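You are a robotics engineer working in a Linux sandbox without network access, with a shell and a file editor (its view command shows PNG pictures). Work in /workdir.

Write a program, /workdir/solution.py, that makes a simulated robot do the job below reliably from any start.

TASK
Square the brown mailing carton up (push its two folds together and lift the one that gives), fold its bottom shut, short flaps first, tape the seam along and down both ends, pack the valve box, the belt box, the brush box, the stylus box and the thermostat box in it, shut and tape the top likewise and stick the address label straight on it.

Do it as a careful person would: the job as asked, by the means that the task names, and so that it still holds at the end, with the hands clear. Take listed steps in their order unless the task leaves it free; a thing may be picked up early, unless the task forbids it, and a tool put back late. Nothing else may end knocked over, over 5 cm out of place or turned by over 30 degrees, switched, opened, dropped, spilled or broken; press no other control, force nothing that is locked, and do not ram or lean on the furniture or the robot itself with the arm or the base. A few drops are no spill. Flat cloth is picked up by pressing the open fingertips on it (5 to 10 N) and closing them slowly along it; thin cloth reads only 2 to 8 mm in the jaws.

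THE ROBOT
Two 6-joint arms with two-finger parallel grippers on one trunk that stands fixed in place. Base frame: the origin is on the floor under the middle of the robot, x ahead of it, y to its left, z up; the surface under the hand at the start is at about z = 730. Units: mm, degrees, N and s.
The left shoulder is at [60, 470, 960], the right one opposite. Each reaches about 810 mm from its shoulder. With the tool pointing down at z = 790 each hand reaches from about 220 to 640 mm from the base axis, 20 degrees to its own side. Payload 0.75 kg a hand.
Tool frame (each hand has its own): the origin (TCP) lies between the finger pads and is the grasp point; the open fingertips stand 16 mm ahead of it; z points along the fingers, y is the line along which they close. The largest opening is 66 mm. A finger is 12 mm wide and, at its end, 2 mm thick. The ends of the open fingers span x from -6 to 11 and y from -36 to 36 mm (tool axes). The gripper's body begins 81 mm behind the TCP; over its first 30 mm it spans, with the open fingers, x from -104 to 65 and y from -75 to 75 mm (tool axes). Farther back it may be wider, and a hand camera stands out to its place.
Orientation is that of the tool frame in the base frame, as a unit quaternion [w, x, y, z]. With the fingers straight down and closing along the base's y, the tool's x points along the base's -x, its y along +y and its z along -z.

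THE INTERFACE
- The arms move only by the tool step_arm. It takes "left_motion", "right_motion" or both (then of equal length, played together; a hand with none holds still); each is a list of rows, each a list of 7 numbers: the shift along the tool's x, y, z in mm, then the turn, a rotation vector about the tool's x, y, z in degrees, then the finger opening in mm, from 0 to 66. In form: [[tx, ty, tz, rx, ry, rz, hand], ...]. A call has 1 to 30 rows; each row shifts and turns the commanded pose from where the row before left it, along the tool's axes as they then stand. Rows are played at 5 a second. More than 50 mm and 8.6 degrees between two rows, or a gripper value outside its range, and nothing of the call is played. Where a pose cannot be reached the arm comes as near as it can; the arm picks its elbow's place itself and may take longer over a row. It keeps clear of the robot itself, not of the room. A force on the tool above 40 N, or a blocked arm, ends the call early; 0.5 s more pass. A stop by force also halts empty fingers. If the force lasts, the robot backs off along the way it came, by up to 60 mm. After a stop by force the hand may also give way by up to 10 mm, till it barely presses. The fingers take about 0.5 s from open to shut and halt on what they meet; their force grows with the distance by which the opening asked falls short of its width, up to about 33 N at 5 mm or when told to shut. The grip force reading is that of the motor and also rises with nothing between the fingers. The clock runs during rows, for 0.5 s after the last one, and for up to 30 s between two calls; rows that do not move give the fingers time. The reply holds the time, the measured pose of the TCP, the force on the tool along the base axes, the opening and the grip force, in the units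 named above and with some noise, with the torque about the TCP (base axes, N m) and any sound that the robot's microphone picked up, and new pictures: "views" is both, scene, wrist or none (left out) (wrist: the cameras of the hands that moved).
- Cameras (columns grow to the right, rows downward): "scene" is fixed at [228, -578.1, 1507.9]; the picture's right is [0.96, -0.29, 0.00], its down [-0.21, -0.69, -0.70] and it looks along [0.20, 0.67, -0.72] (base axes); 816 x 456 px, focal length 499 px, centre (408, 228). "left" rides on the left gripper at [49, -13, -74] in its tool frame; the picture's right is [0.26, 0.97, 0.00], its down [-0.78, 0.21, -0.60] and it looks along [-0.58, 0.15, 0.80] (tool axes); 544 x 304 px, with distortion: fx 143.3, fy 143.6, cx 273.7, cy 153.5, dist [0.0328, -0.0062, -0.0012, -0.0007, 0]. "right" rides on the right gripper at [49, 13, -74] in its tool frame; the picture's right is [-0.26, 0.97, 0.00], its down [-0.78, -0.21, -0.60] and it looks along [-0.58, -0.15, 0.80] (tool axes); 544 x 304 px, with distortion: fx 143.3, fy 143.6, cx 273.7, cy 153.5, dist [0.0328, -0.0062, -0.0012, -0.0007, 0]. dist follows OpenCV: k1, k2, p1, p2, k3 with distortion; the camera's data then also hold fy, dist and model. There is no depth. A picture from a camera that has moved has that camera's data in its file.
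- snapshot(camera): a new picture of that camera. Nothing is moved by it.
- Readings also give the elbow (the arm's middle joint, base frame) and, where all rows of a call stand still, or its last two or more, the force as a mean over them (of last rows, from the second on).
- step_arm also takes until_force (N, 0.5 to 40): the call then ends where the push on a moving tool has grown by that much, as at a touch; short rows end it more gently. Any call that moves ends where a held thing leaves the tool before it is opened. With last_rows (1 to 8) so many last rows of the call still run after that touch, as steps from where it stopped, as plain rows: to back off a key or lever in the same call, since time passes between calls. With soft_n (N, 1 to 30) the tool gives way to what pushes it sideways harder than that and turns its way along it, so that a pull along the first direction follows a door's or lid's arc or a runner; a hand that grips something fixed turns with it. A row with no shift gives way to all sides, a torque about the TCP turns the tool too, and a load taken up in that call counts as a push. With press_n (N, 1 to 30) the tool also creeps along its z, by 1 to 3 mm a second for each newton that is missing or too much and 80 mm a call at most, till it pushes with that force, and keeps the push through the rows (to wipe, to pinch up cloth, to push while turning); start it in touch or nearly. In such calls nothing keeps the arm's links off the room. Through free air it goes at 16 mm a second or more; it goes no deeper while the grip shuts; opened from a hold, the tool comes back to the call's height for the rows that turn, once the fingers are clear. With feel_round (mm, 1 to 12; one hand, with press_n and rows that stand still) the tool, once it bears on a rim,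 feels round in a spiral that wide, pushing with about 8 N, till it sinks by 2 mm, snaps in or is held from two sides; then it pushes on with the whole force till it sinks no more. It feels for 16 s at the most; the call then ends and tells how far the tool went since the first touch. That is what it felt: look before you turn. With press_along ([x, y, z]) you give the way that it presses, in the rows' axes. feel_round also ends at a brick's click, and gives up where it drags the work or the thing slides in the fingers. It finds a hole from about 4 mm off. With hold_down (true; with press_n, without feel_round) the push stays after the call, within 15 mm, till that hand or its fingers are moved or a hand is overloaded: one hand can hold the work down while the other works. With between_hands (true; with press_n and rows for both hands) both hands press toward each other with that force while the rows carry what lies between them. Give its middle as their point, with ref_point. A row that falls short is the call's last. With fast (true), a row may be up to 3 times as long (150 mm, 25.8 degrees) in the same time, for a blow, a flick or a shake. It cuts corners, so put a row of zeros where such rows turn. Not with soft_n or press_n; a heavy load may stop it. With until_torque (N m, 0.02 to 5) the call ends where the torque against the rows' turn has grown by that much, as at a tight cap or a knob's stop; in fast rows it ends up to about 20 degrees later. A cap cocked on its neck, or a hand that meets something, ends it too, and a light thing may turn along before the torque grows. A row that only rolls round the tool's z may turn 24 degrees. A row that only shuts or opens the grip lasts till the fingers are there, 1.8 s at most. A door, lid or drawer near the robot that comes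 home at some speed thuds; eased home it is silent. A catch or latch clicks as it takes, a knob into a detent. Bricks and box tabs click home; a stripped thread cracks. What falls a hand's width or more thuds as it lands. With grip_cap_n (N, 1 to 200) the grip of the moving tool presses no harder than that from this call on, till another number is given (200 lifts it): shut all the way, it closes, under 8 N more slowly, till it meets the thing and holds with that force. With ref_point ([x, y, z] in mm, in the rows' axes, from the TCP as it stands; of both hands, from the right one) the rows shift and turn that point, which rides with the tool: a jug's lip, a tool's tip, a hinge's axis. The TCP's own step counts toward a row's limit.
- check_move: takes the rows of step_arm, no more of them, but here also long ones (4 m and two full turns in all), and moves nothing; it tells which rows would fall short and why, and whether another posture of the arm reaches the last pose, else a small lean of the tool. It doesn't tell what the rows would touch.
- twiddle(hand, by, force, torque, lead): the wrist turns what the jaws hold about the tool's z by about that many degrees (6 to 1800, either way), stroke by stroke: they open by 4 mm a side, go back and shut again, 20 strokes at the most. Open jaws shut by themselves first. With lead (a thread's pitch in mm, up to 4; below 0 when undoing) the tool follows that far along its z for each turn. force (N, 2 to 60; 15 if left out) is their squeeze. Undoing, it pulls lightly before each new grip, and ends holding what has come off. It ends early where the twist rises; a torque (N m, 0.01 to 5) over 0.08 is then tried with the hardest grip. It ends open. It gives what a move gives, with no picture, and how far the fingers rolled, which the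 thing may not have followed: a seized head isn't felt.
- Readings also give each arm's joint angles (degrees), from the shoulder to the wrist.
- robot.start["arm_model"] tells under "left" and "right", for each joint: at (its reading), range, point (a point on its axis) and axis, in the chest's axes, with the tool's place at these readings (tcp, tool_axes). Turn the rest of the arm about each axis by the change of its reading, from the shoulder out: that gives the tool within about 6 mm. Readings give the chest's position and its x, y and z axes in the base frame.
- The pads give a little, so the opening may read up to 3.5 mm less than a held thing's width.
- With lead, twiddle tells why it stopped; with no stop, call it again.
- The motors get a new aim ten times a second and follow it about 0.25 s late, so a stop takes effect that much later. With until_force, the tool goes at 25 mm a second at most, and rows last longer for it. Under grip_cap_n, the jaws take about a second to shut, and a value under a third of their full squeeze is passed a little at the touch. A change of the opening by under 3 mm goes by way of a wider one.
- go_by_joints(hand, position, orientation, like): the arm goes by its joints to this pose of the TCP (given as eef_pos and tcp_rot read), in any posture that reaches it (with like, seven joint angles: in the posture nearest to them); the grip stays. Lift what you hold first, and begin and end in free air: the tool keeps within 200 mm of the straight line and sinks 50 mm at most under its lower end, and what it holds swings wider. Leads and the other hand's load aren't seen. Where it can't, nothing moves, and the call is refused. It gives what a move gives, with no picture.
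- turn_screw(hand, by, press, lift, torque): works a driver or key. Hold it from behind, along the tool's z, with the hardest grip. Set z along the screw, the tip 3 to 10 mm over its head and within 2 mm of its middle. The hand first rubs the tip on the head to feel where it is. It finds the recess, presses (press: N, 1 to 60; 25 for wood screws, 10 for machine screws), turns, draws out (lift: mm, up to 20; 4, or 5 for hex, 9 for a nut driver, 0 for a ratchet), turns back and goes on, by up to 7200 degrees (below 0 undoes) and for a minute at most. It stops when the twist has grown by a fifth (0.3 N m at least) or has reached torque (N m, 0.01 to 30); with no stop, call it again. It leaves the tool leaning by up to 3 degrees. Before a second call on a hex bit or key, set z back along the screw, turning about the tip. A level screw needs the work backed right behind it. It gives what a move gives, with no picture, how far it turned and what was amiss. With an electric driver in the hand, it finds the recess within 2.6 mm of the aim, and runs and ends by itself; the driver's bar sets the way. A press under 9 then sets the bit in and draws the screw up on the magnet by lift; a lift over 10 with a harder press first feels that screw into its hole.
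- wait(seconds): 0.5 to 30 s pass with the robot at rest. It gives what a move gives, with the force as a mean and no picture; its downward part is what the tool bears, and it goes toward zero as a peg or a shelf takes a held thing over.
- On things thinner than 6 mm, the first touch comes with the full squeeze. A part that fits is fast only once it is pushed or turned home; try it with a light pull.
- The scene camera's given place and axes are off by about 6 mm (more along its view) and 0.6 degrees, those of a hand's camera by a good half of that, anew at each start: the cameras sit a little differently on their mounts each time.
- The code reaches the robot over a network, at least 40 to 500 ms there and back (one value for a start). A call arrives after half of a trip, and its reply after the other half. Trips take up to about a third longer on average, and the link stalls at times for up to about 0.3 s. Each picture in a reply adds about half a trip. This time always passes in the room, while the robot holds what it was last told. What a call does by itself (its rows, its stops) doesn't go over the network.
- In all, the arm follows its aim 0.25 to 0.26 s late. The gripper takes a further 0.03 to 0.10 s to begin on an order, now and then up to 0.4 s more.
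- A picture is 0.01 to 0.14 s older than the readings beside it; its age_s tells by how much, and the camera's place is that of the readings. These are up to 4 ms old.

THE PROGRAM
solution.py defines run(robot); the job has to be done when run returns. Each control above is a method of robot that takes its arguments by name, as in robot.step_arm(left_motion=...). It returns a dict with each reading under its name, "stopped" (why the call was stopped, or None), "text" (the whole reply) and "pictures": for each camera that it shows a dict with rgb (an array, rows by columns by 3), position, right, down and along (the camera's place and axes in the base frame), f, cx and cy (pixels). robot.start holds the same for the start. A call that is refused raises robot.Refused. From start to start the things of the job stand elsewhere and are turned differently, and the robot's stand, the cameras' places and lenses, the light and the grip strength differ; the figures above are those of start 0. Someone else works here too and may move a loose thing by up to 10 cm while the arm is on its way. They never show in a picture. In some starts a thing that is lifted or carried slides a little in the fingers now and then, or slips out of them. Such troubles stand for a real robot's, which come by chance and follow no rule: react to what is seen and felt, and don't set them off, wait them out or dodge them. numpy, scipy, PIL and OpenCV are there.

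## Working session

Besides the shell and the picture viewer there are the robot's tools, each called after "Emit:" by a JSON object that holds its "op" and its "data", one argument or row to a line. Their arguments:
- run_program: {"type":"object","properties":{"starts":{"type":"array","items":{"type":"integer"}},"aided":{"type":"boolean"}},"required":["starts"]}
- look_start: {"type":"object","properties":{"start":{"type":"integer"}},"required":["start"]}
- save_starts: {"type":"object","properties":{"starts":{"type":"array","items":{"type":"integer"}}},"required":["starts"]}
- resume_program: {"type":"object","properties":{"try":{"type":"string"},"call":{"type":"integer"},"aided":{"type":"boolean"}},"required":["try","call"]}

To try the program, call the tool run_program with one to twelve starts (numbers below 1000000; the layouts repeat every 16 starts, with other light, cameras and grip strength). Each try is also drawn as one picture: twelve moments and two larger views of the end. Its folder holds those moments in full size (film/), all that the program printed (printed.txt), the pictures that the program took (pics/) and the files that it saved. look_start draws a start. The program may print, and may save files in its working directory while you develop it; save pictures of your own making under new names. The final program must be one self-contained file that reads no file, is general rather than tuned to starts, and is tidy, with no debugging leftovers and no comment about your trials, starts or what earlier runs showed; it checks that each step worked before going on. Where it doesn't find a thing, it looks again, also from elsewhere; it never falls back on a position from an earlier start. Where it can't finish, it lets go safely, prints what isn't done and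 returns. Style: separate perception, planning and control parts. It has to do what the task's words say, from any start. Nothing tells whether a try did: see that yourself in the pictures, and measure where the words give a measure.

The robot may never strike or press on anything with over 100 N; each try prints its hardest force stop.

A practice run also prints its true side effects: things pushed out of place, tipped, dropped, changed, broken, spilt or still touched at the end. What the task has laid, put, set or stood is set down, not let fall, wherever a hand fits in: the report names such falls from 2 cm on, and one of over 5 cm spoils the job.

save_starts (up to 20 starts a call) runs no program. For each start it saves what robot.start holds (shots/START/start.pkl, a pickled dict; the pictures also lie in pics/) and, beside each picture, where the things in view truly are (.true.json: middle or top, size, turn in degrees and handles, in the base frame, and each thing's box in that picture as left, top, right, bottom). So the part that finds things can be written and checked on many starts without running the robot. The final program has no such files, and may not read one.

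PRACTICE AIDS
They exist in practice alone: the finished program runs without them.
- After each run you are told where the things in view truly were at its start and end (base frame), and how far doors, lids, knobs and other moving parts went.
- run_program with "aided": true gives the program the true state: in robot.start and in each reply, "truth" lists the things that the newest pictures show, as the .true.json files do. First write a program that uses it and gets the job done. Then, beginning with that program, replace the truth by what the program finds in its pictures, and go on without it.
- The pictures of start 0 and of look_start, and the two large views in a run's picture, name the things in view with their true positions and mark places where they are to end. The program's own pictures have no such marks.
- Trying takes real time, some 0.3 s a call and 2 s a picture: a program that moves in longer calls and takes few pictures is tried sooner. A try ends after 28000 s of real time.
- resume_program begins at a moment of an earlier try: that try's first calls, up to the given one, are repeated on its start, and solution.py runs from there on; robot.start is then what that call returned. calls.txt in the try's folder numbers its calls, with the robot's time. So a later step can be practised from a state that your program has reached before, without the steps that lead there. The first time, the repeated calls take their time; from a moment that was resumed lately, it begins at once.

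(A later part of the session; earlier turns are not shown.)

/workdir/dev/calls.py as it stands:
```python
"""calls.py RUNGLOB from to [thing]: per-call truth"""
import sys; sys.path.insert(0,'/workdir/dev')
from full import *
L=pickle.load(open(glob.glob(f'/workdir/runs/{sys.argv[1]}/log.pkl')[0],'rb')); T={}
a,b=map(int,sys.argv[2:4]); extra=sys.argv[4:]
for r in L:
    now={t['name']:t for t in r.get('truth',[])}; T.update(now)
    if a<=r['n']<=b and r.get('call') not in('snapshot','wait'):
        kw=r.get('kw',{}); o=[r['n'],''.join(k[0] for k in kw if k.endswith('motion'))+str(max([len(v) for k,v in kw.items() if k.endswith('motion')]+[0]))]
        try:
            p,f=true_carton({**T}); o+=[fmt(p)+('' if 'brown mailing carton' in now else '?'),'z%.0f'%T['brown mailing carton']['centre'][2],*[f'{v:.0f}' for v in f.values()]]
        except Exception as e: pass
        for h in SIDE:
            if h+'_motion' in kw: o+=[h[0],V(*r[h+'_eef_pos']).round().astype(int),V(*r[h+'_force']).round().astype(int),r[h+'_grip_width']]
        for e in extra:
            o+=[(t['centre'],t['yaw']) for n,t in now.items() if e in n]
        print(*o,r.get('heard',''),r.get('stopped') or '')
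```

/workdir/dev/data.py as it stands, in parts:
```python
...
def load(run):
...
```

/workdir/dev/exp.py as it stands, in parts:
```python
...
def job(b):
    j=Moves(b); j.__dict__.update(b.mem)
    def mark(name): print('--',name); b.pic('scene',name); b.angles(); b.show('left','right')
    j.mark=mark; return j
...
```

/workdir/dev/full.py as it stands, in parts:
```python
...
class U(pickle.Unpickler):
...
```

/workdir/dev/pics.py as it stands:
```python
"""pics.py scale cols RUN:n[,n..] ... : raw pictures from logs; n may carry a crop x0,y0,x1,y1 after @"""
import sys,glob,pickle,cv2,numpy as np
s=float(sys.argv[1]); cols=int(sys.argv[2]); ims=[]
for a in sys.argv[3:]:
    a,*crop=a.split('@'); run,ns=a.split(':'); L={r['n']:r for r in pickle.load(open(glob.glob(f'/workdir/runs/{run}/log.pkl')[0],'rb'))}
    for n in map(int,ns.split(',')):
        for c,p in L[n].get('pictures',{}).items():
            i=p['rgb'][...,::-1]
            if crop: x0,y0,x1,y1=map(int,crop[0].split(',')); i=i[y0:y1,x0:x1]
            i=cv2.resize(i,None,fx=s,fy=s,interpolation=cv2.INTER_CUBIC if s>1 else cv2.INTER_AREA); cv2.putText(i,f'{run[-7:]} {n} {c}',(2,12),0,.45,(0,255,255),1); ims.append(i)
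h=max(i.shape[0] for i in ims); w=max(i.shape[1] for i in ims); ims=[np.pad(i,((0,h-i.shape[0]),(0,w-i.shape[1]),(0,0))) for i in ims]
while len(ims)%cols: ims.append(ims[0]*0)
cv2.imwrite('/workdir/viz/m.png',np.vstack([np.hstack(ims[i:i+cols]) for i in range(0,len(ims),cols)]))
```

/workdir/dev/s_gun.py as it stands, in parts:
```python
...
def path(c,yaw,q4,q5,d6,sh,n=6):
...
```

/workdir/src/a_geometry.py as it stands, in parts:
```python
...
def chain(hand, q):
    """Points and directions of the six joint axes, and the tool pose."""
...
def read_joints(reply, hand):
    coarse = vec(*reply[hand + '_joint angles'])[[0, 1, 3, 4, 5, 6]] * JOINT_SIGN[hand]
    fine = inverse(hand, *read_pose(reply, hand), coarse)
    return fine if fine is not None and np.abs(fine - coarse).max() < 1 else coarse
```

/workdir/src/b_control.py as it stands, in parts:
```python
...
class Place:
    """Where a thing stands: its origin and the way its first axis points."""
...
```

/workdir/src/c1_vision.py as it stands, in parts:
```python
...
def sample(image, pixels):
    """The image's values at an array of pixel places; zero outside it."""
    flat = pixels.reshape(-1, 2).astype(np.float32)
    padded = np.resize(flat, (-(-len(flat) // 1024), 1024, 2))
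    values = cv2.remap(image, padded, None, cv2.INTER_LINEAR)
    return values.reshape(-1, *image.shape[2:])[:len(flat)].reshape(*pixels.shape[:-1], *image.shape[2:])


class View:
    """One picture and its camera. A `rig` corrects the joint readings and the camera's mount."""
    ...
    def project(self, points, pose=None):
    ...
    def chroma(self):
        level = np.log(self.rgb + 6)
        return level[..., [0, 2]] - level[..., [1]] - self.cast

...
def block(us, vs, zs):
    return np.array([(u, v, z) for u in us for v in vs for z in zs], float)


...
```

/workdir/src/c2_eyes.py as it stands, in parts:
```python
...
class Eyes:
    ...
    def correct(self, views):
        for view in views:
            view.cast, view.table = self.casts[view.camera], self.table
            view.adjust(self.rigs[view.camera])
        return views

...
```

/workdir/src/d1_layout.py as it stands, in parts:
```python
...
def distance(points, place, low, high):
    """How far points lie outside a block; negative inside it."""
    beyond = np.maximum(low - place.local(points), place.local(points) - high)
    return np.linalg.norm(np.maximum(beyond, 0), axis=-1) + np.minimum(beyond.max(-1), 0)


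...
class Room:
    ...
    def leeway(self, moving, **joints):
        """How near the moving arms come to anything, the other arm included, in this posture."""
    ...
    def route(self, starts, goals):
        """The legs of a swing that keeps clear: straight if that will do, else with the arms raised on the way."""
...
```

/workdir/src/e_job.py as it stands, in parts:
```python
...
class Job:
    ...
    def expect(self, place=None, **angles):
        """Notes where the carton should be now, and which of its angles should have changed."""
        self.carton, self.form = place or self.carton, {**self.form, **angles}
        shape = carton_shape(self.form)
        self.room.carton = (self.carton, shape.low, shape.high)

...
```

```bash
cd /workdir; python3 dev/pics.py 3.2 3 061_start0:199,203,456,513@190,0,330,150 061_start0:200,514@230,0,390,150; cp viz/m.png viz/a.png; python3 - <<'E'
import cv2,glob
f=sorted(glob.glob('/workdir/runs/061_start0/film/*')); print(f)
ims=[cv2.resize(cv2.imread(x)[130:330,260:460],None,fx=3,fy=3,interpolation=cv2.INTER_CUBIC) for x in f[-2:]]
import numpy as np
a=cv2.imread('/workdir/viz/a.png'); b=np.hstack(ims); w=max(a.shape[1],b.shape[1])
cv2.imwrite('/workdir/viz/m.png',np.vstack([np.pad(i,((0,0),(0,w-i.shape[1]),(0,0))) for i in (a,b)]))
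E
```

```text
['/workdir/runs/061_start0/film/00_0s.png', '/workdir/runs/061_start0/film/01_42s.png', '/workdir/runs/061_start0/film/02_79s.png', '/workdir/runs/061_start0/film/03_119s.png', '/workdir/runs/061_start0/film/04_177s.png', '/workdir/runs/061_start0/film/05_262s.png', '/workdir/runs/061_start0/film/06_360s.png', '/workdir/runs/061_start0/film/07_503s.png', '/workdir/runs/061_start0/film/08_683s.png', '/workdir/runs/061_start0/film/09_789s.png', '/workdir/runs/061_start0/film/10_930s.png', '/workdir/runs/061_start0/film/11_1010s.png']
```

View /workdir/viz/m.png

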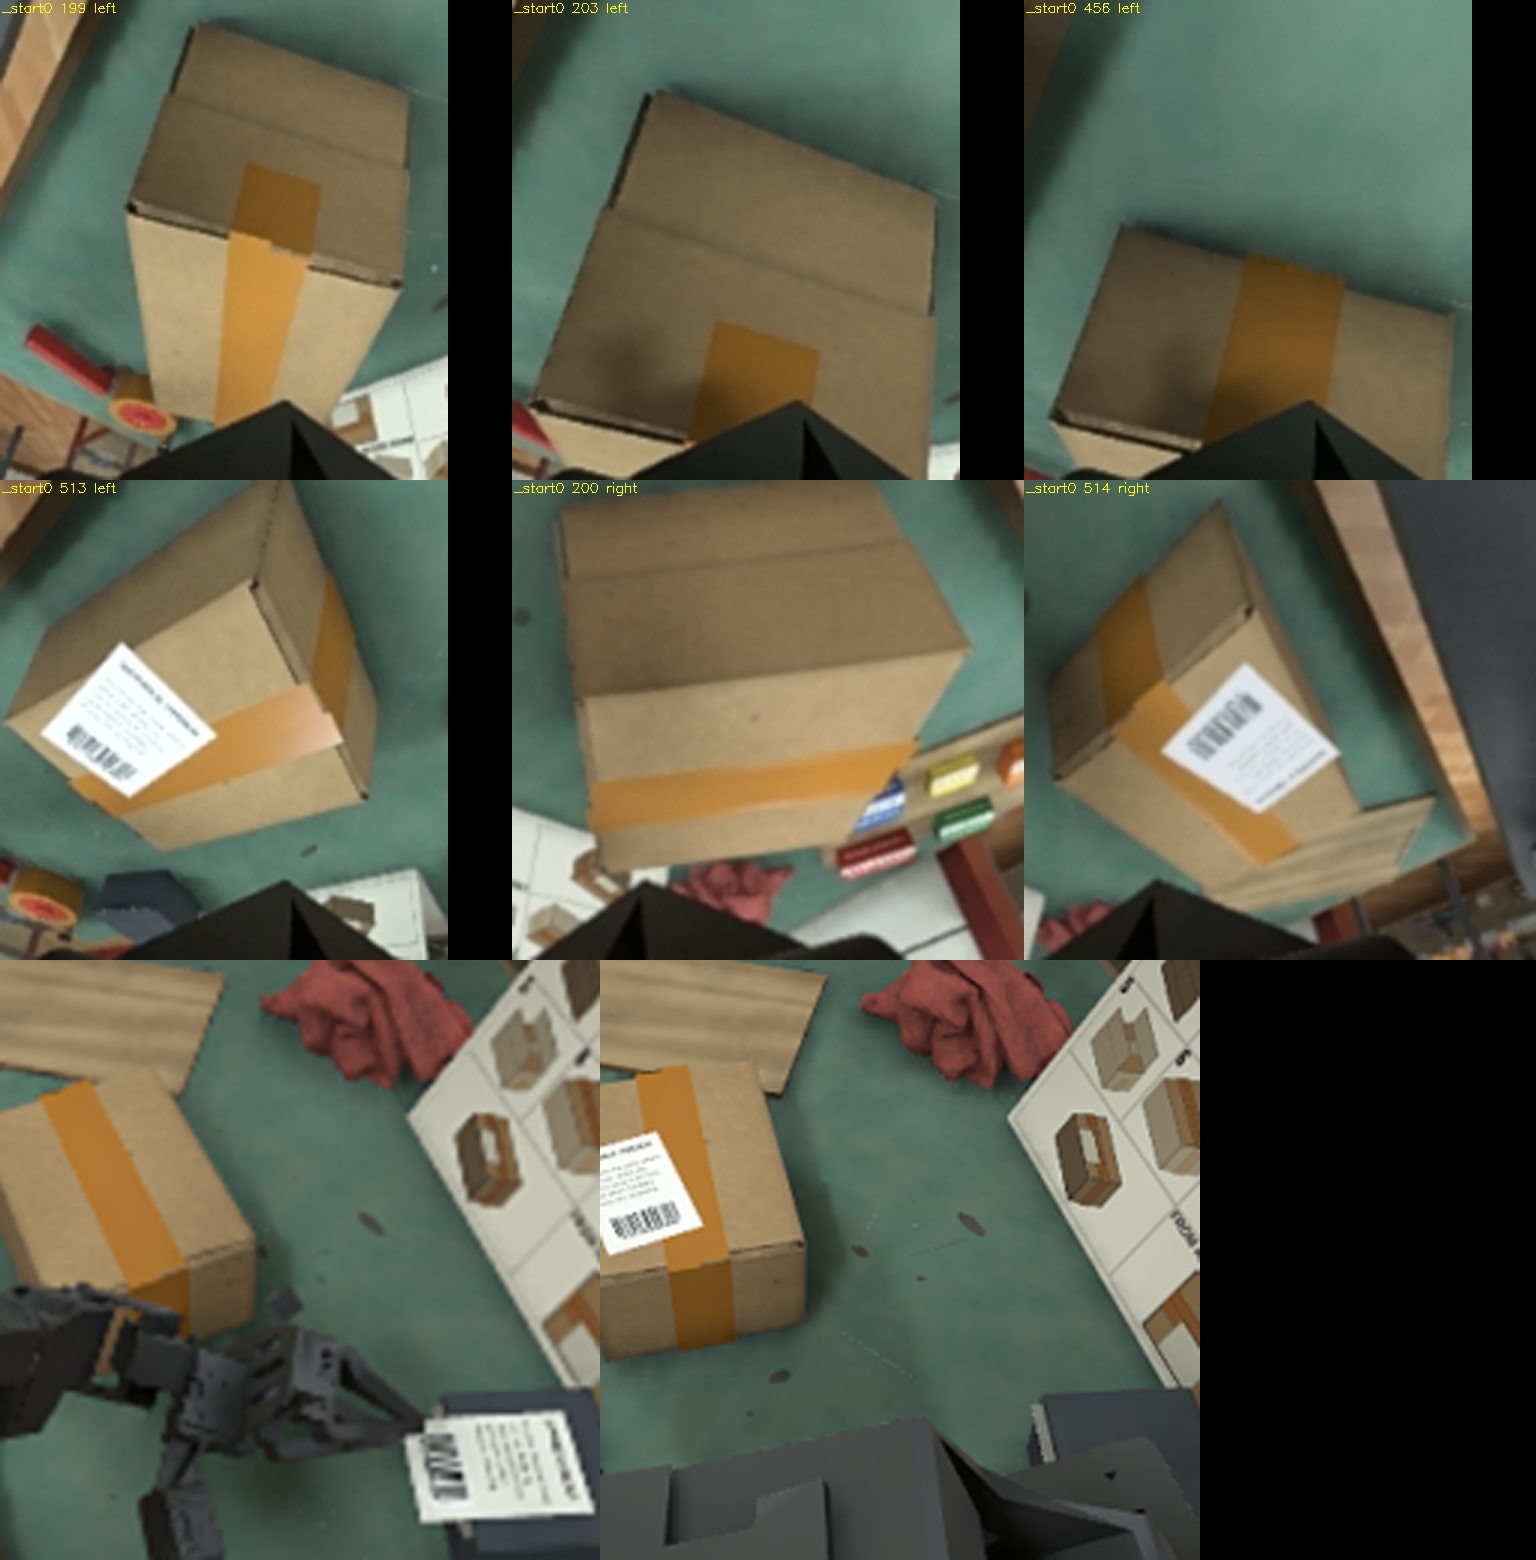

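```bash
cd /workdir; cat > /tmp/a.py <<'E'
import sys; sys.path.insert(0,'/workdir/dev')
from full import *
d=glob.glob('/workdir/runs/061_start0')[0]
L={r['n']:r for r in pickle.load(open(d+'/log.pkl','rb'))}
u=U(open(d+'/ck_19.pkl','rb')); u.tap=None; job,_,_=u.load()
job.expect(Place((358,60,730),-85)); room=job.room; off=job.body.arms['right'].offset
for n in range(472,485):
    if 'right_eef_pos' in L[n]: print(n,(read_joints(L[n],'right')+off).round(),(read_joints(L[n],'left')).round(), L[n]['right_force'])
a,b=[read_joints(L[n],'right')+off for n in (481,484)]
room.carried['right']=block((-40, 40), (-100, 100), (20, 110))
ql=read_joints(L[481],'left')
print(room.route({'left':ql,'right':a},{'right':b}))
c=read_joints(L[483],'right')+off
for s in np.linspace(0,1,16):
    q=a+s*(c-a); pts,_,tcp,R=chain('right',q); P=tcp+GRIPPER@R.T
    print(q.round(),tcp.round(),distance(P,*room.carton).min().round(),distance(tcp+room.carried['right']@R.T,*room.carton).min().round(),round(room.leeway(['right'],left=ql,right=q)))
E
python3 /tmp/a.py
```

```text
473 [  51.   20.  121.  -87.   60. -117.] [-51. -36. 128.   3.  54.   0.] [2.1, 0.2, 2.0]
474 [  54.   24.  121.  -95.   61. -129.] [-51. -36. 128.   3.  54.   0.] [0.9, -0.1, 1.7]
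475 [  52.   39.  118. -105.   62. -115.] [-51. -36. 128.   3.  54.   0.] [-2.4, -4.2, 3.1]
476 [  52.   39.  117. -103.   62. -114.] [-51. -36. 128.   3.  54.   0.] [-0.5, -0.6, -3.7]
477 [  52.   39.  117. -104.   62. -115.] [-51. -36. 128.   3.  54.   0.] [3.2, 4.3, -5.4]
479 [  48.   39.  115. -107.   60. -117.] [-51. -36. 128.   3.  54.   1.] [-5.4, -3.9, 4.4]
480 [  46.   31.  115. -104.   57. -125.] [-51. -36. 128.   3.  54.   0.] [-0.4, -1.5, -5.1]
481 [  47.   20.  115.  -96.   55. -139.] [-51. -36. 128.   3.  54.   0.] [0.2, 1.0, -4.5]
482 [ 48.  12. 104.  48.  44. -46.] [-51. -36. 128.   3.  54.   0.] [0.1, -1.1, -3.9]
483 [ 49.  10. 102.  86.  40. -22.] [-51. -36. 128.   3.  54.   0.] [0.8, 0.5, -3.6]
484 [ 49.  22. 102.  86.  40. -21.] [-51. -36. 128.   3.  54.   0.] [-5.0, -4.4, 0.5]
[{'right': array([  47.1,    4.6,  115.4,  -95.8,   55.4, -138.8])}, {'right': array([ 49.2,   7. , 101.6,  86.2,  39.9, -20.8])}, {'right': array([ 49.2,  22. , 101.6,  86.2,  39.9, -20.8])}]
[  47.   20.  115.  -96.   55. -139.] [ 494. -243.  942.] 158.0 159.0 2
[  47.   19.  114.  -84.   54. -131.] [ 480. -253.  925.] 151.0 143.0 -19
[  47.   18.  114.  -72.   53. -123.] [ 463. -257.  908.] 142.0 127.0 -9
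[  48.   18.  113.  -59.   52. -115.] [ 443. -254.  893.] 136.0 114.0 1
[  48.   17.  112.  -47.   51. -108.] [ 421. -244.  881.] 128.0 104.0 10
[  48.   16.  111.  -35.   50. -100.] [ 399. -229.  872.] 126.0 79.0 14
[ 48.  16. 110. -23.  49. -92.] [ 377. -208.  868.] 117.0 52.0 18
[ 48.  15. 109. -11.  48. -84.] [ 357. -183.  869.] 102.0 30.0 12
[ 48.  15. 108.   1.  47. -76.] [ 338. -155.  877.] 81.0 2.0 2
[ 48.  14. 107.  13.  46. -68.] [ 323. -125.  890.] 68.0 -23.0 -23
[ 48.  13. 106.  25.  45. -61.] [311. -95. 909.] 68.0 -8.0 -8
[ 49.  13. 105.  37.  44. -53.] [303. -66. 934.] 76.0 -0.0 0
[ 49.  12. 104.  50.  43. -45.] [298. -40. 963.] 98.0 -12.0 -12
[ 49.  11. 104.  62.  42. -37.] [298. -18. 996.] 126.0 15.0 15
[ 49.  11. 103.  74.  41. -29.] [ 301.    1. 1031.] 158.0 52.0 52
[ 49.  10. 102.  86.  40. -22.] [ 308.   14. 1068.] 191.0 100.0 87
```

```bash
cd /workdir; python3 dev/calls.py 061_start0 85 131; python3 dev/calls.py 061_start9 86 118;  python3 dev/calls.py 061_start7 85 134 | cut -c1-60
```

```text
86 lr20 (364,57,-84.0) z861 -2 0 -0 0 0 l [ 424   70 1026] [-6  5 -2] 0.1 r [ 304   62 1036] [-4 -8 -3] 0.1  
87 lr3 (364,57,-84.0) z861 -2 0 -0 0 0 l [422  72 980] [ 0 -1  2] 0.1 r [302  63 989] [1 1 2] 0.1  
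88 lr5 (363,52,-90.0) z861 -6 0 -0 -19 -20 l [454  67 976] [-12   3  -1] 0.1 r [274  55 984] [11 11  1] 0.1  
89 lr3 (364,52,-90.0) z861 -7 0 -0 -34 -39 l [473  67 966] [-13   4   4] 0.1 r [257  54 976] [11 10  4] 0.1  
90 lr2 (364,53,-89.0) z861 -7 0 -0 -48 -57 l [485  71 955] [-11   3   4] 0.1 r [247  54 968] [7 7 5] 0.1  
92 lr4 (364,53,-89.0) z861 -7 0 -0 -26 -31 l [465  76 974] [10 -5  1] 0.1 r [262  58 985] [-5 -7 -3] 0.1  
93 lr2 (364,53,-89.0) z861 -7 0 -0 -25 -31 l [ 464   76 1031] [ 0  0 -3] 0.1 r [ 264   58 1036] [ 0 -1 -5] 0.1  
94 lr20 (364,53,-89.0) z861 -7 0 -0 -25 -31 l [ 249  249 1157] [ 3 -1  3] 0.1 r [ 274 -149 1156] [2 5 3] 0.1  
98 lr20 (364,53,-89.0) z861 -7 0 -0 -25 -31 l [ 362  209 1031] [-5  2 -2] 29.8 r [ 361  -99 1038] [0 1 3] 29.8  
99 lr4 (364,53,-89.0) z861 -7 0 -0 -25 -31 l [362 198 970] [0 0 3] 29.8 r [362 -89 978] [2 0 4] 29.8  
100 lr18 (363,58,-90.0) z861 -0 156 142 -25 -31 l [365 142 882] [-1 -5  6] 29.8 r [364 -28 896] [ 1  8 11] 29.5  
102 lr7 (362,57,-90.0) z861 -0 95 86 -25 -31 l [361 135 951] [ 4 -4 -1] 29.8 r [360 -27 957] [5 8 0] 30.0  
103 lr4 (362,57,-90.0) z861 -0 95 86 -25 -31 l [ 363  172 1036] [ 0 -1 -3] 29.8 r [ 360  -65 1041] [ 0  1 -4] 30.0  
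104 lr20 (362,57,-90.0) z861 -0 95 86 -25 -31 l [ 253  247 1150] [ 2 -2  3] 0.0 r [ 268 -153 1150] [3 5 3] 0.0  
108 lr21 (362,57,-90.0) z861 -0 95 86 -25 -31 l [ 341  220 1046] [ 0 -1  2] 60.1 r [ 349 -115 1090] [2 2 3] 60.0  
109 lr3 (362,57,-90.0) z861 -0 95 86 -25 -31 l [351 219 978] [ 0 -1  1] 60.1 r [ 363 -104  996] [-1  0  2] 60.0  
110 lr4 (362,57,-90.0) z861 -0 95 86 -25 -31 l [350 204 875] [-4  1  2] 60.1 r [364 -89 886] [1 0 2] 60.0  
111 r1 (362,57,-90.0) z861 -0 95 86 -25 -31 r [363 -91 882] [1 1 2] 60.0  
112 lr6 (363,58,-90.0) z862 2 95 86 -25 -31 l [351 182 875] [-2 18  2] 60.1 r [362 -71 881] [ -6 -21   2] 60.0  
113 lr6 (363,59,-81.0) z874 2 95 86 -25 -31 l [331 182 887] [ 4 16 -5] 60.0 r [376 -68 898] [ -6 -21   1] 60.1  
114 lr5 (361,57,-80.0) z861 2 95 86 -25 -31 l [324 179 872] [-2  2  2] 60.1 r [379 -72 881] [-2  0  2] 60.1  
115 lr2 (361,57,-80.0) z861 2 95 86 -25 -31 l [324 193 875] [ 3 -1 -4] 60.1 r [382 -87 882] [ 7  5 -3] 60.1  
116 lr4 (361,57,-80.0) z861 2 95 86 -25 -31 l [322 204 958] [ 3 -2 -4] 60.1 r [382 -95 969] [ 0  0 -5] 60.1  
117 lr3 (361,57,-80.0) z861 2 95 86 -25 -31 l [ 312  206 1028] [ 5 -1 -1] 0.0 r [ 373 -104 1072] [ 5  3 -1] 0.0  
118 lr18 (361,57,-80.0) z861 2 95 86 -25 -31 l [ 247  250 1150] [ 0  1 -3] 0.0 r [ 273 -152 1145] [ 1  0 -4] 0.0  
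122 lr22 (361,57,-80.0) z861 2 95 86 -25 -31 l [ 531  106 1010] [-8  5 -2] 0.0 r [ 190   24 1014] [1 0 3] 0.0  
123 lr4 (363,58,-80.0) z861 2 95 86 -27 -31 l [529 106 931] [ 1 -1  2] 0.0 r [190  25 943] [-1 -1  7] 0.0  
124 lr22 (359,65,-71.0) z861 1 95 90 90 90 l [409  93 927] [ 8 -2 13] 0.0 r [322  50 930] [ 1  1 15] 0.0  
126 lr5 (359,63,-71.0) z861 1 95 88 53 53 l [419  88 964] [-6  5 -1] 0.0 r [302  42 965] [ 4  6 -1] 0.0  
127 lr3 (359,63,-71.0) z861 1 95 88 53 53 l [ 448   92 1018] [-6  5 -1] 0.0 r [ 275   38 1022] [ 0  0 -5] 0.0  
128 lr22 (359,63,-71.0) z861 1 95 88 53 53 l [ 246  251 1139] [ 4 -2  3] 0.0 r [ 276 -149 1136] [3 5 3] 0.0  
86 lr20 (353,37,-82.0) z861 -0 0 0 0 0 l [ 411   64 1033] [-7  6 -3] 0.0 r [ 289   47 1027] [-4 -8 -3] 0.0  
87 lr3 (353,37,-82.0) z861 -0 0 0 0 0 l [414  63 987] [ 2 -1  2] 0.0 r [288  47 982] [1 2 3] 0.0  
88 lr5 (347,33,-88.0) z861 -7 0 0 -18 -19 l [443  60 983] [-13   4   0] 0.0 r [256  39 976] [10 10  1] 0.0  
89 lr3 (348,32,-89.0) z861 -7 0 0 -29 -39 l [462  60 974] [-14   4   3] 0.0 r [242  37 971] [10  9  4] 0.0  
90 lr2 (347,33,-88.0) z861 -7 0 0 -45 -56 l [473  64 964] [-11   3   3] 0.0 r [230  37 963] [8 5 7] 0.0  
92 lr4 (347,33,-88.0) z861 -7 0 0 -24 -30 l [454  68 980] [ 9 -6  1] 0.0 r [247  41 976] [-4 -8 -1] 0.0  
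93 lr2 (347,33,-88.0) z861 -7 0 0 -24 -30 l [ 451   69 1035] [-1  1 -4] 0.0 r [ 251   42 1029] [-1  0 -4] 0.0  
94 lr20 (347,33,-88.0) z861 -7 0 0 -24 -30 l [ 233  239 1150] [ 4 -2  4] 0.0 r [ 267 -164 1158] [2 4 3] 0.0  
98 lr20 (347,33,-88.0) z861 -7 0 0 -24 -30 l [ 345  191 1039] [-5  3 -3] 30.2 r [ 348 -113 1032] [-1  1  3] 29.9  
99 lr4 (347,33,-88.0) z861 -7 0 0 -24 -30 l [347 180 980] [0 0 3] 30.2 r [ 345 -103  974] [0 1 2] 29.9  
100 lr1 (347,33,-88.0) z861 -7 0 0 -24 -30 l [346 183 979] [ 6 -3  0] 30.2 r [ 344 -100  974] [2 0 0] 29.9  
101 lr18 (347,41,-88.0) z862 -0 156 143 -24 -30 l [350 135 886] [ 0 -6  5] 30.2 r [344 -35 894] [ 2 10 10] 29.8  
103 lr7 (346,40,-88.0) z861 -0 95 86 -24 -30 l [346 125 960] [ 6 -5  0] 30.2 r [342 -32 954] [5 8 0] 30.1  
104 lr4 (346,40,-88.0) z861 -0 95 86 -24 -30 l [ 345  161 1046] [-1  0 -3] 30.2 r [ 345  -73 1039] [ 0  1 -4] 30.1  
105 lr20 (346,40,-88.0) z861 -0 95 86 -24 -30 l [ 235  240 1142] [ 3 -3  3] 0.2 r [ 256 -164 1152] [3 5 3] 0.2  
109 lr22 (346,40,-88.0) z861 -0 95 86 -24 -30 l [ 522   77 1023] [-11   6  -4] 0.2 r [ 161   39 1019] [ 0 -4  1] 0.2  
110 lr4 (348,40,-88.0) z861 0 95 86 -26 -30 l [526  75 949] [ 1 -1  3] 0.2 r [159  39 943] [-2 -1  7] 0.2  
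111 lr22 (366,54,-81.0) z861 -0 94 90 26 90 l [401  74 936] [ 8 -1 15] 0.2 r [280  54 939] [-5 -3 22] 0.2  
113 lr5 (372,48,-80.0) z861 -0 94 87 11 53 l [411  67 975] [-7  4 -1] 0.2 r [277  44 966] [ 4  8 -1] 0.2  
114 lr3 (372,48,-80.0) z861 -0 94 87 11 53 l [ 438   70 1031] [-7  5 -2] 0.2 r [ 248   42 1022] [ 1  0 -4] 0.2  
115 lr22 (372,48,-80.0) z861 -0 94 87 11 53 l [ 232  239 1131] [ 3 -2  4] 0.2 r [ 258 -162 1142] [3 5 3] 0.2  
86 lr19 (383,49,-78.0) z861 0 0 0 0 0 l [ 441   80 1032] [-6
87 lr3 (383,49,-78.0) z861 0 0 0 0 0 l [442  80 987] [0 0 2]
88 lr5 (374,43,-91.0) z859 -14 0 0 -14 -20 l [472  79 983] [
89 lr3 (374,34,-90.0) z857 -10 0 0 -23 -45 l [493  85 973] [
90 lr2 (374,28,-90.0) z857 -5 0 0 -40 -60 l [506  91 963] [-
92 lr4 (371,33,-92.0) z857 -3 0 0 -20 -34 l [484  89 980] [ 
93 lr2 (370,33,-92.0) z857 -3 0 0 -20 -33 l [ 482   89 1037]
94 lr20 (370,33,-92.0) z857 -3 0 0 -20 -33 l [ 254  245 1152
98 lr21 (370,33,-92.0) z857 -3 0 0 -20 -33 l [ 382  190 1041
99 lr4 (370,33,-92.0) z857 -3 0 0 -20 -33 l [383 180 980] [1
100 lr18 (371,37,-92.0) z857 1 157 144 -20 -33 l [384 129 88
102 lr7 (371,37,-92.0) z857 1 95 88 -20 -33 l [378 119 957] 
103 lr4 (371,37,-92.0) z857 1 95 88 -20 -33 l [ 380  156 104
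104 lr21 (371,37,-92.0) z857 1 95 88 -20 -33 l [ 262  230 11
108 lr22 (371,37,-92.0) z857 1 95 88 -20 -33 l [ 394  210 10
109 lr3 (371,37,-92.0) z857 1 95 88 -20 -33 l [406 207 985] 
110 lr4 (371,37,-92.0) z857 1 95 88 -20 -33 l [406 197 876] 
111 lr6 (373,40,-92.0) z858 2 95 88 -20 -33 l [407 176 877] 
112 lr8 (388,54,-76.0) z871 2 95 88 -20 -33 l [384 193 884] 
113 lr5 (388,52,-75.0) z861 2 95 88 -20 -33 l [378 188 869] 
114 lr2 (388,52,-75.0) z861 2 95 88 -20 -33 l [377 200 873] 
115 lr4 (388,52,-75.0) z861 2 95 88 -20 -33 l [376 210 960] 
116 lr3 (388,52,-75.0) z861 2 95 88 -20 -33 l [ 366  213 103
117 lr17 (388,52,-75.0) z861 2 95 88 -20 -33 l [ 260  243 11
121 lr4 (388,52,-75.0) z861 2 95 88 -20 -33 l [ 336  209 113
125 lr23 (388,52,-75.0) z861 2 95 88 -20 -33 l [ 552  125 10
126 lr4 (388,52,-75.0) z861 2 95 88 -20 -33 l [555 125 943] 
127 lr22 (384,47,-64.0) z861 -2 95 90 90 57 l [445 100 940] 
129 lr5 (374,42,-64.0) z861 -2 95 89 53 30 l [445  92 970] [
130 lr3 (374,42,-64.0) z861 -2 95 89 53 30 l [ 472  102 1027
131 lr21 (374,42,-64.0) z861 -2 95 89 53 30 l [ 256  244 113
```

```bash
cd /workdir; cat > dev/unfold.py <<'E'
"""unfold.py RUN ck n.. : the carton's left wall, top and right wall unrolled from the given pictures"""
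import sys; sys.path.insert(0,'/workdir/dev')
from full import *
def views_of(run,ck,ns):
    d=glob.glob(f'/workdir/runs/{run}')[0]; L=pickle.load(open(d+'/log.pkl','rb'))
    u=U(open(d+f'/ck_{ck}.pkl','rb')); u.tap=None; job,_,_=u.load(); out=[]
    for r in L:
        if 'left_eef_pos' in r: last=r
        if r['n'] in ns:
            for c,p in r['pictures'].items(): v=View(c,p,last); v.raw=p['rgb']; out.append(v)
    return job,job.eyes.correct(out)
def unroll(v,rim):
    s,t=np.meshgrid(np.arange(-215,215.),np.arange(-84,84.))
    P=np.stack([np.clip(s,-113.5,113.5),t,np.minimum(113.5-np.abs(s),0)+1.5],-1)
    px=v.project(rim.origin+P@rim.R.T); return (sample(v.raw,px)*sample(v.clear,px)[...,None]).astype(np.uint8)[...,::-1], sample(np.hypot(*np.moveaxis(v.chroma(),2,0)).astype(np.float32),px)
if __name__=='__main__':
    ims=[]
    for a in sys.argv[1:]:
        run,ck,ns,pose=a.split(':'); job,vs=views_of(run,ck,list(map(int,ns.split(',')))); x,y,yaw,z=map(float,pose.split(','))
        for v in vs:
            im,dp=unroll(v,Place((x,y,730+z),yaw)); im=im.copy()
            for k in (-163,-113,113,163): cv2.line(im,(215+k,0),(215+k,20),(0,255,0),1)
            ims.append(np.hstack([im,cv2.cvtColor(np.clip(dp*200,0,255).astype(np.uint8),cv2.COLOR_GRAY2BGR)]))
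    cv2.imwrite('/workdir/viz/m.png',np.vstack(ims))
E
python3 dev/unfold.py 061_start0:7:199,200,203,204:390,-37,-54.1,182 061_start0:18:452,453,456,457:382,-45,-58.3,103
```

```text
(no output)
```

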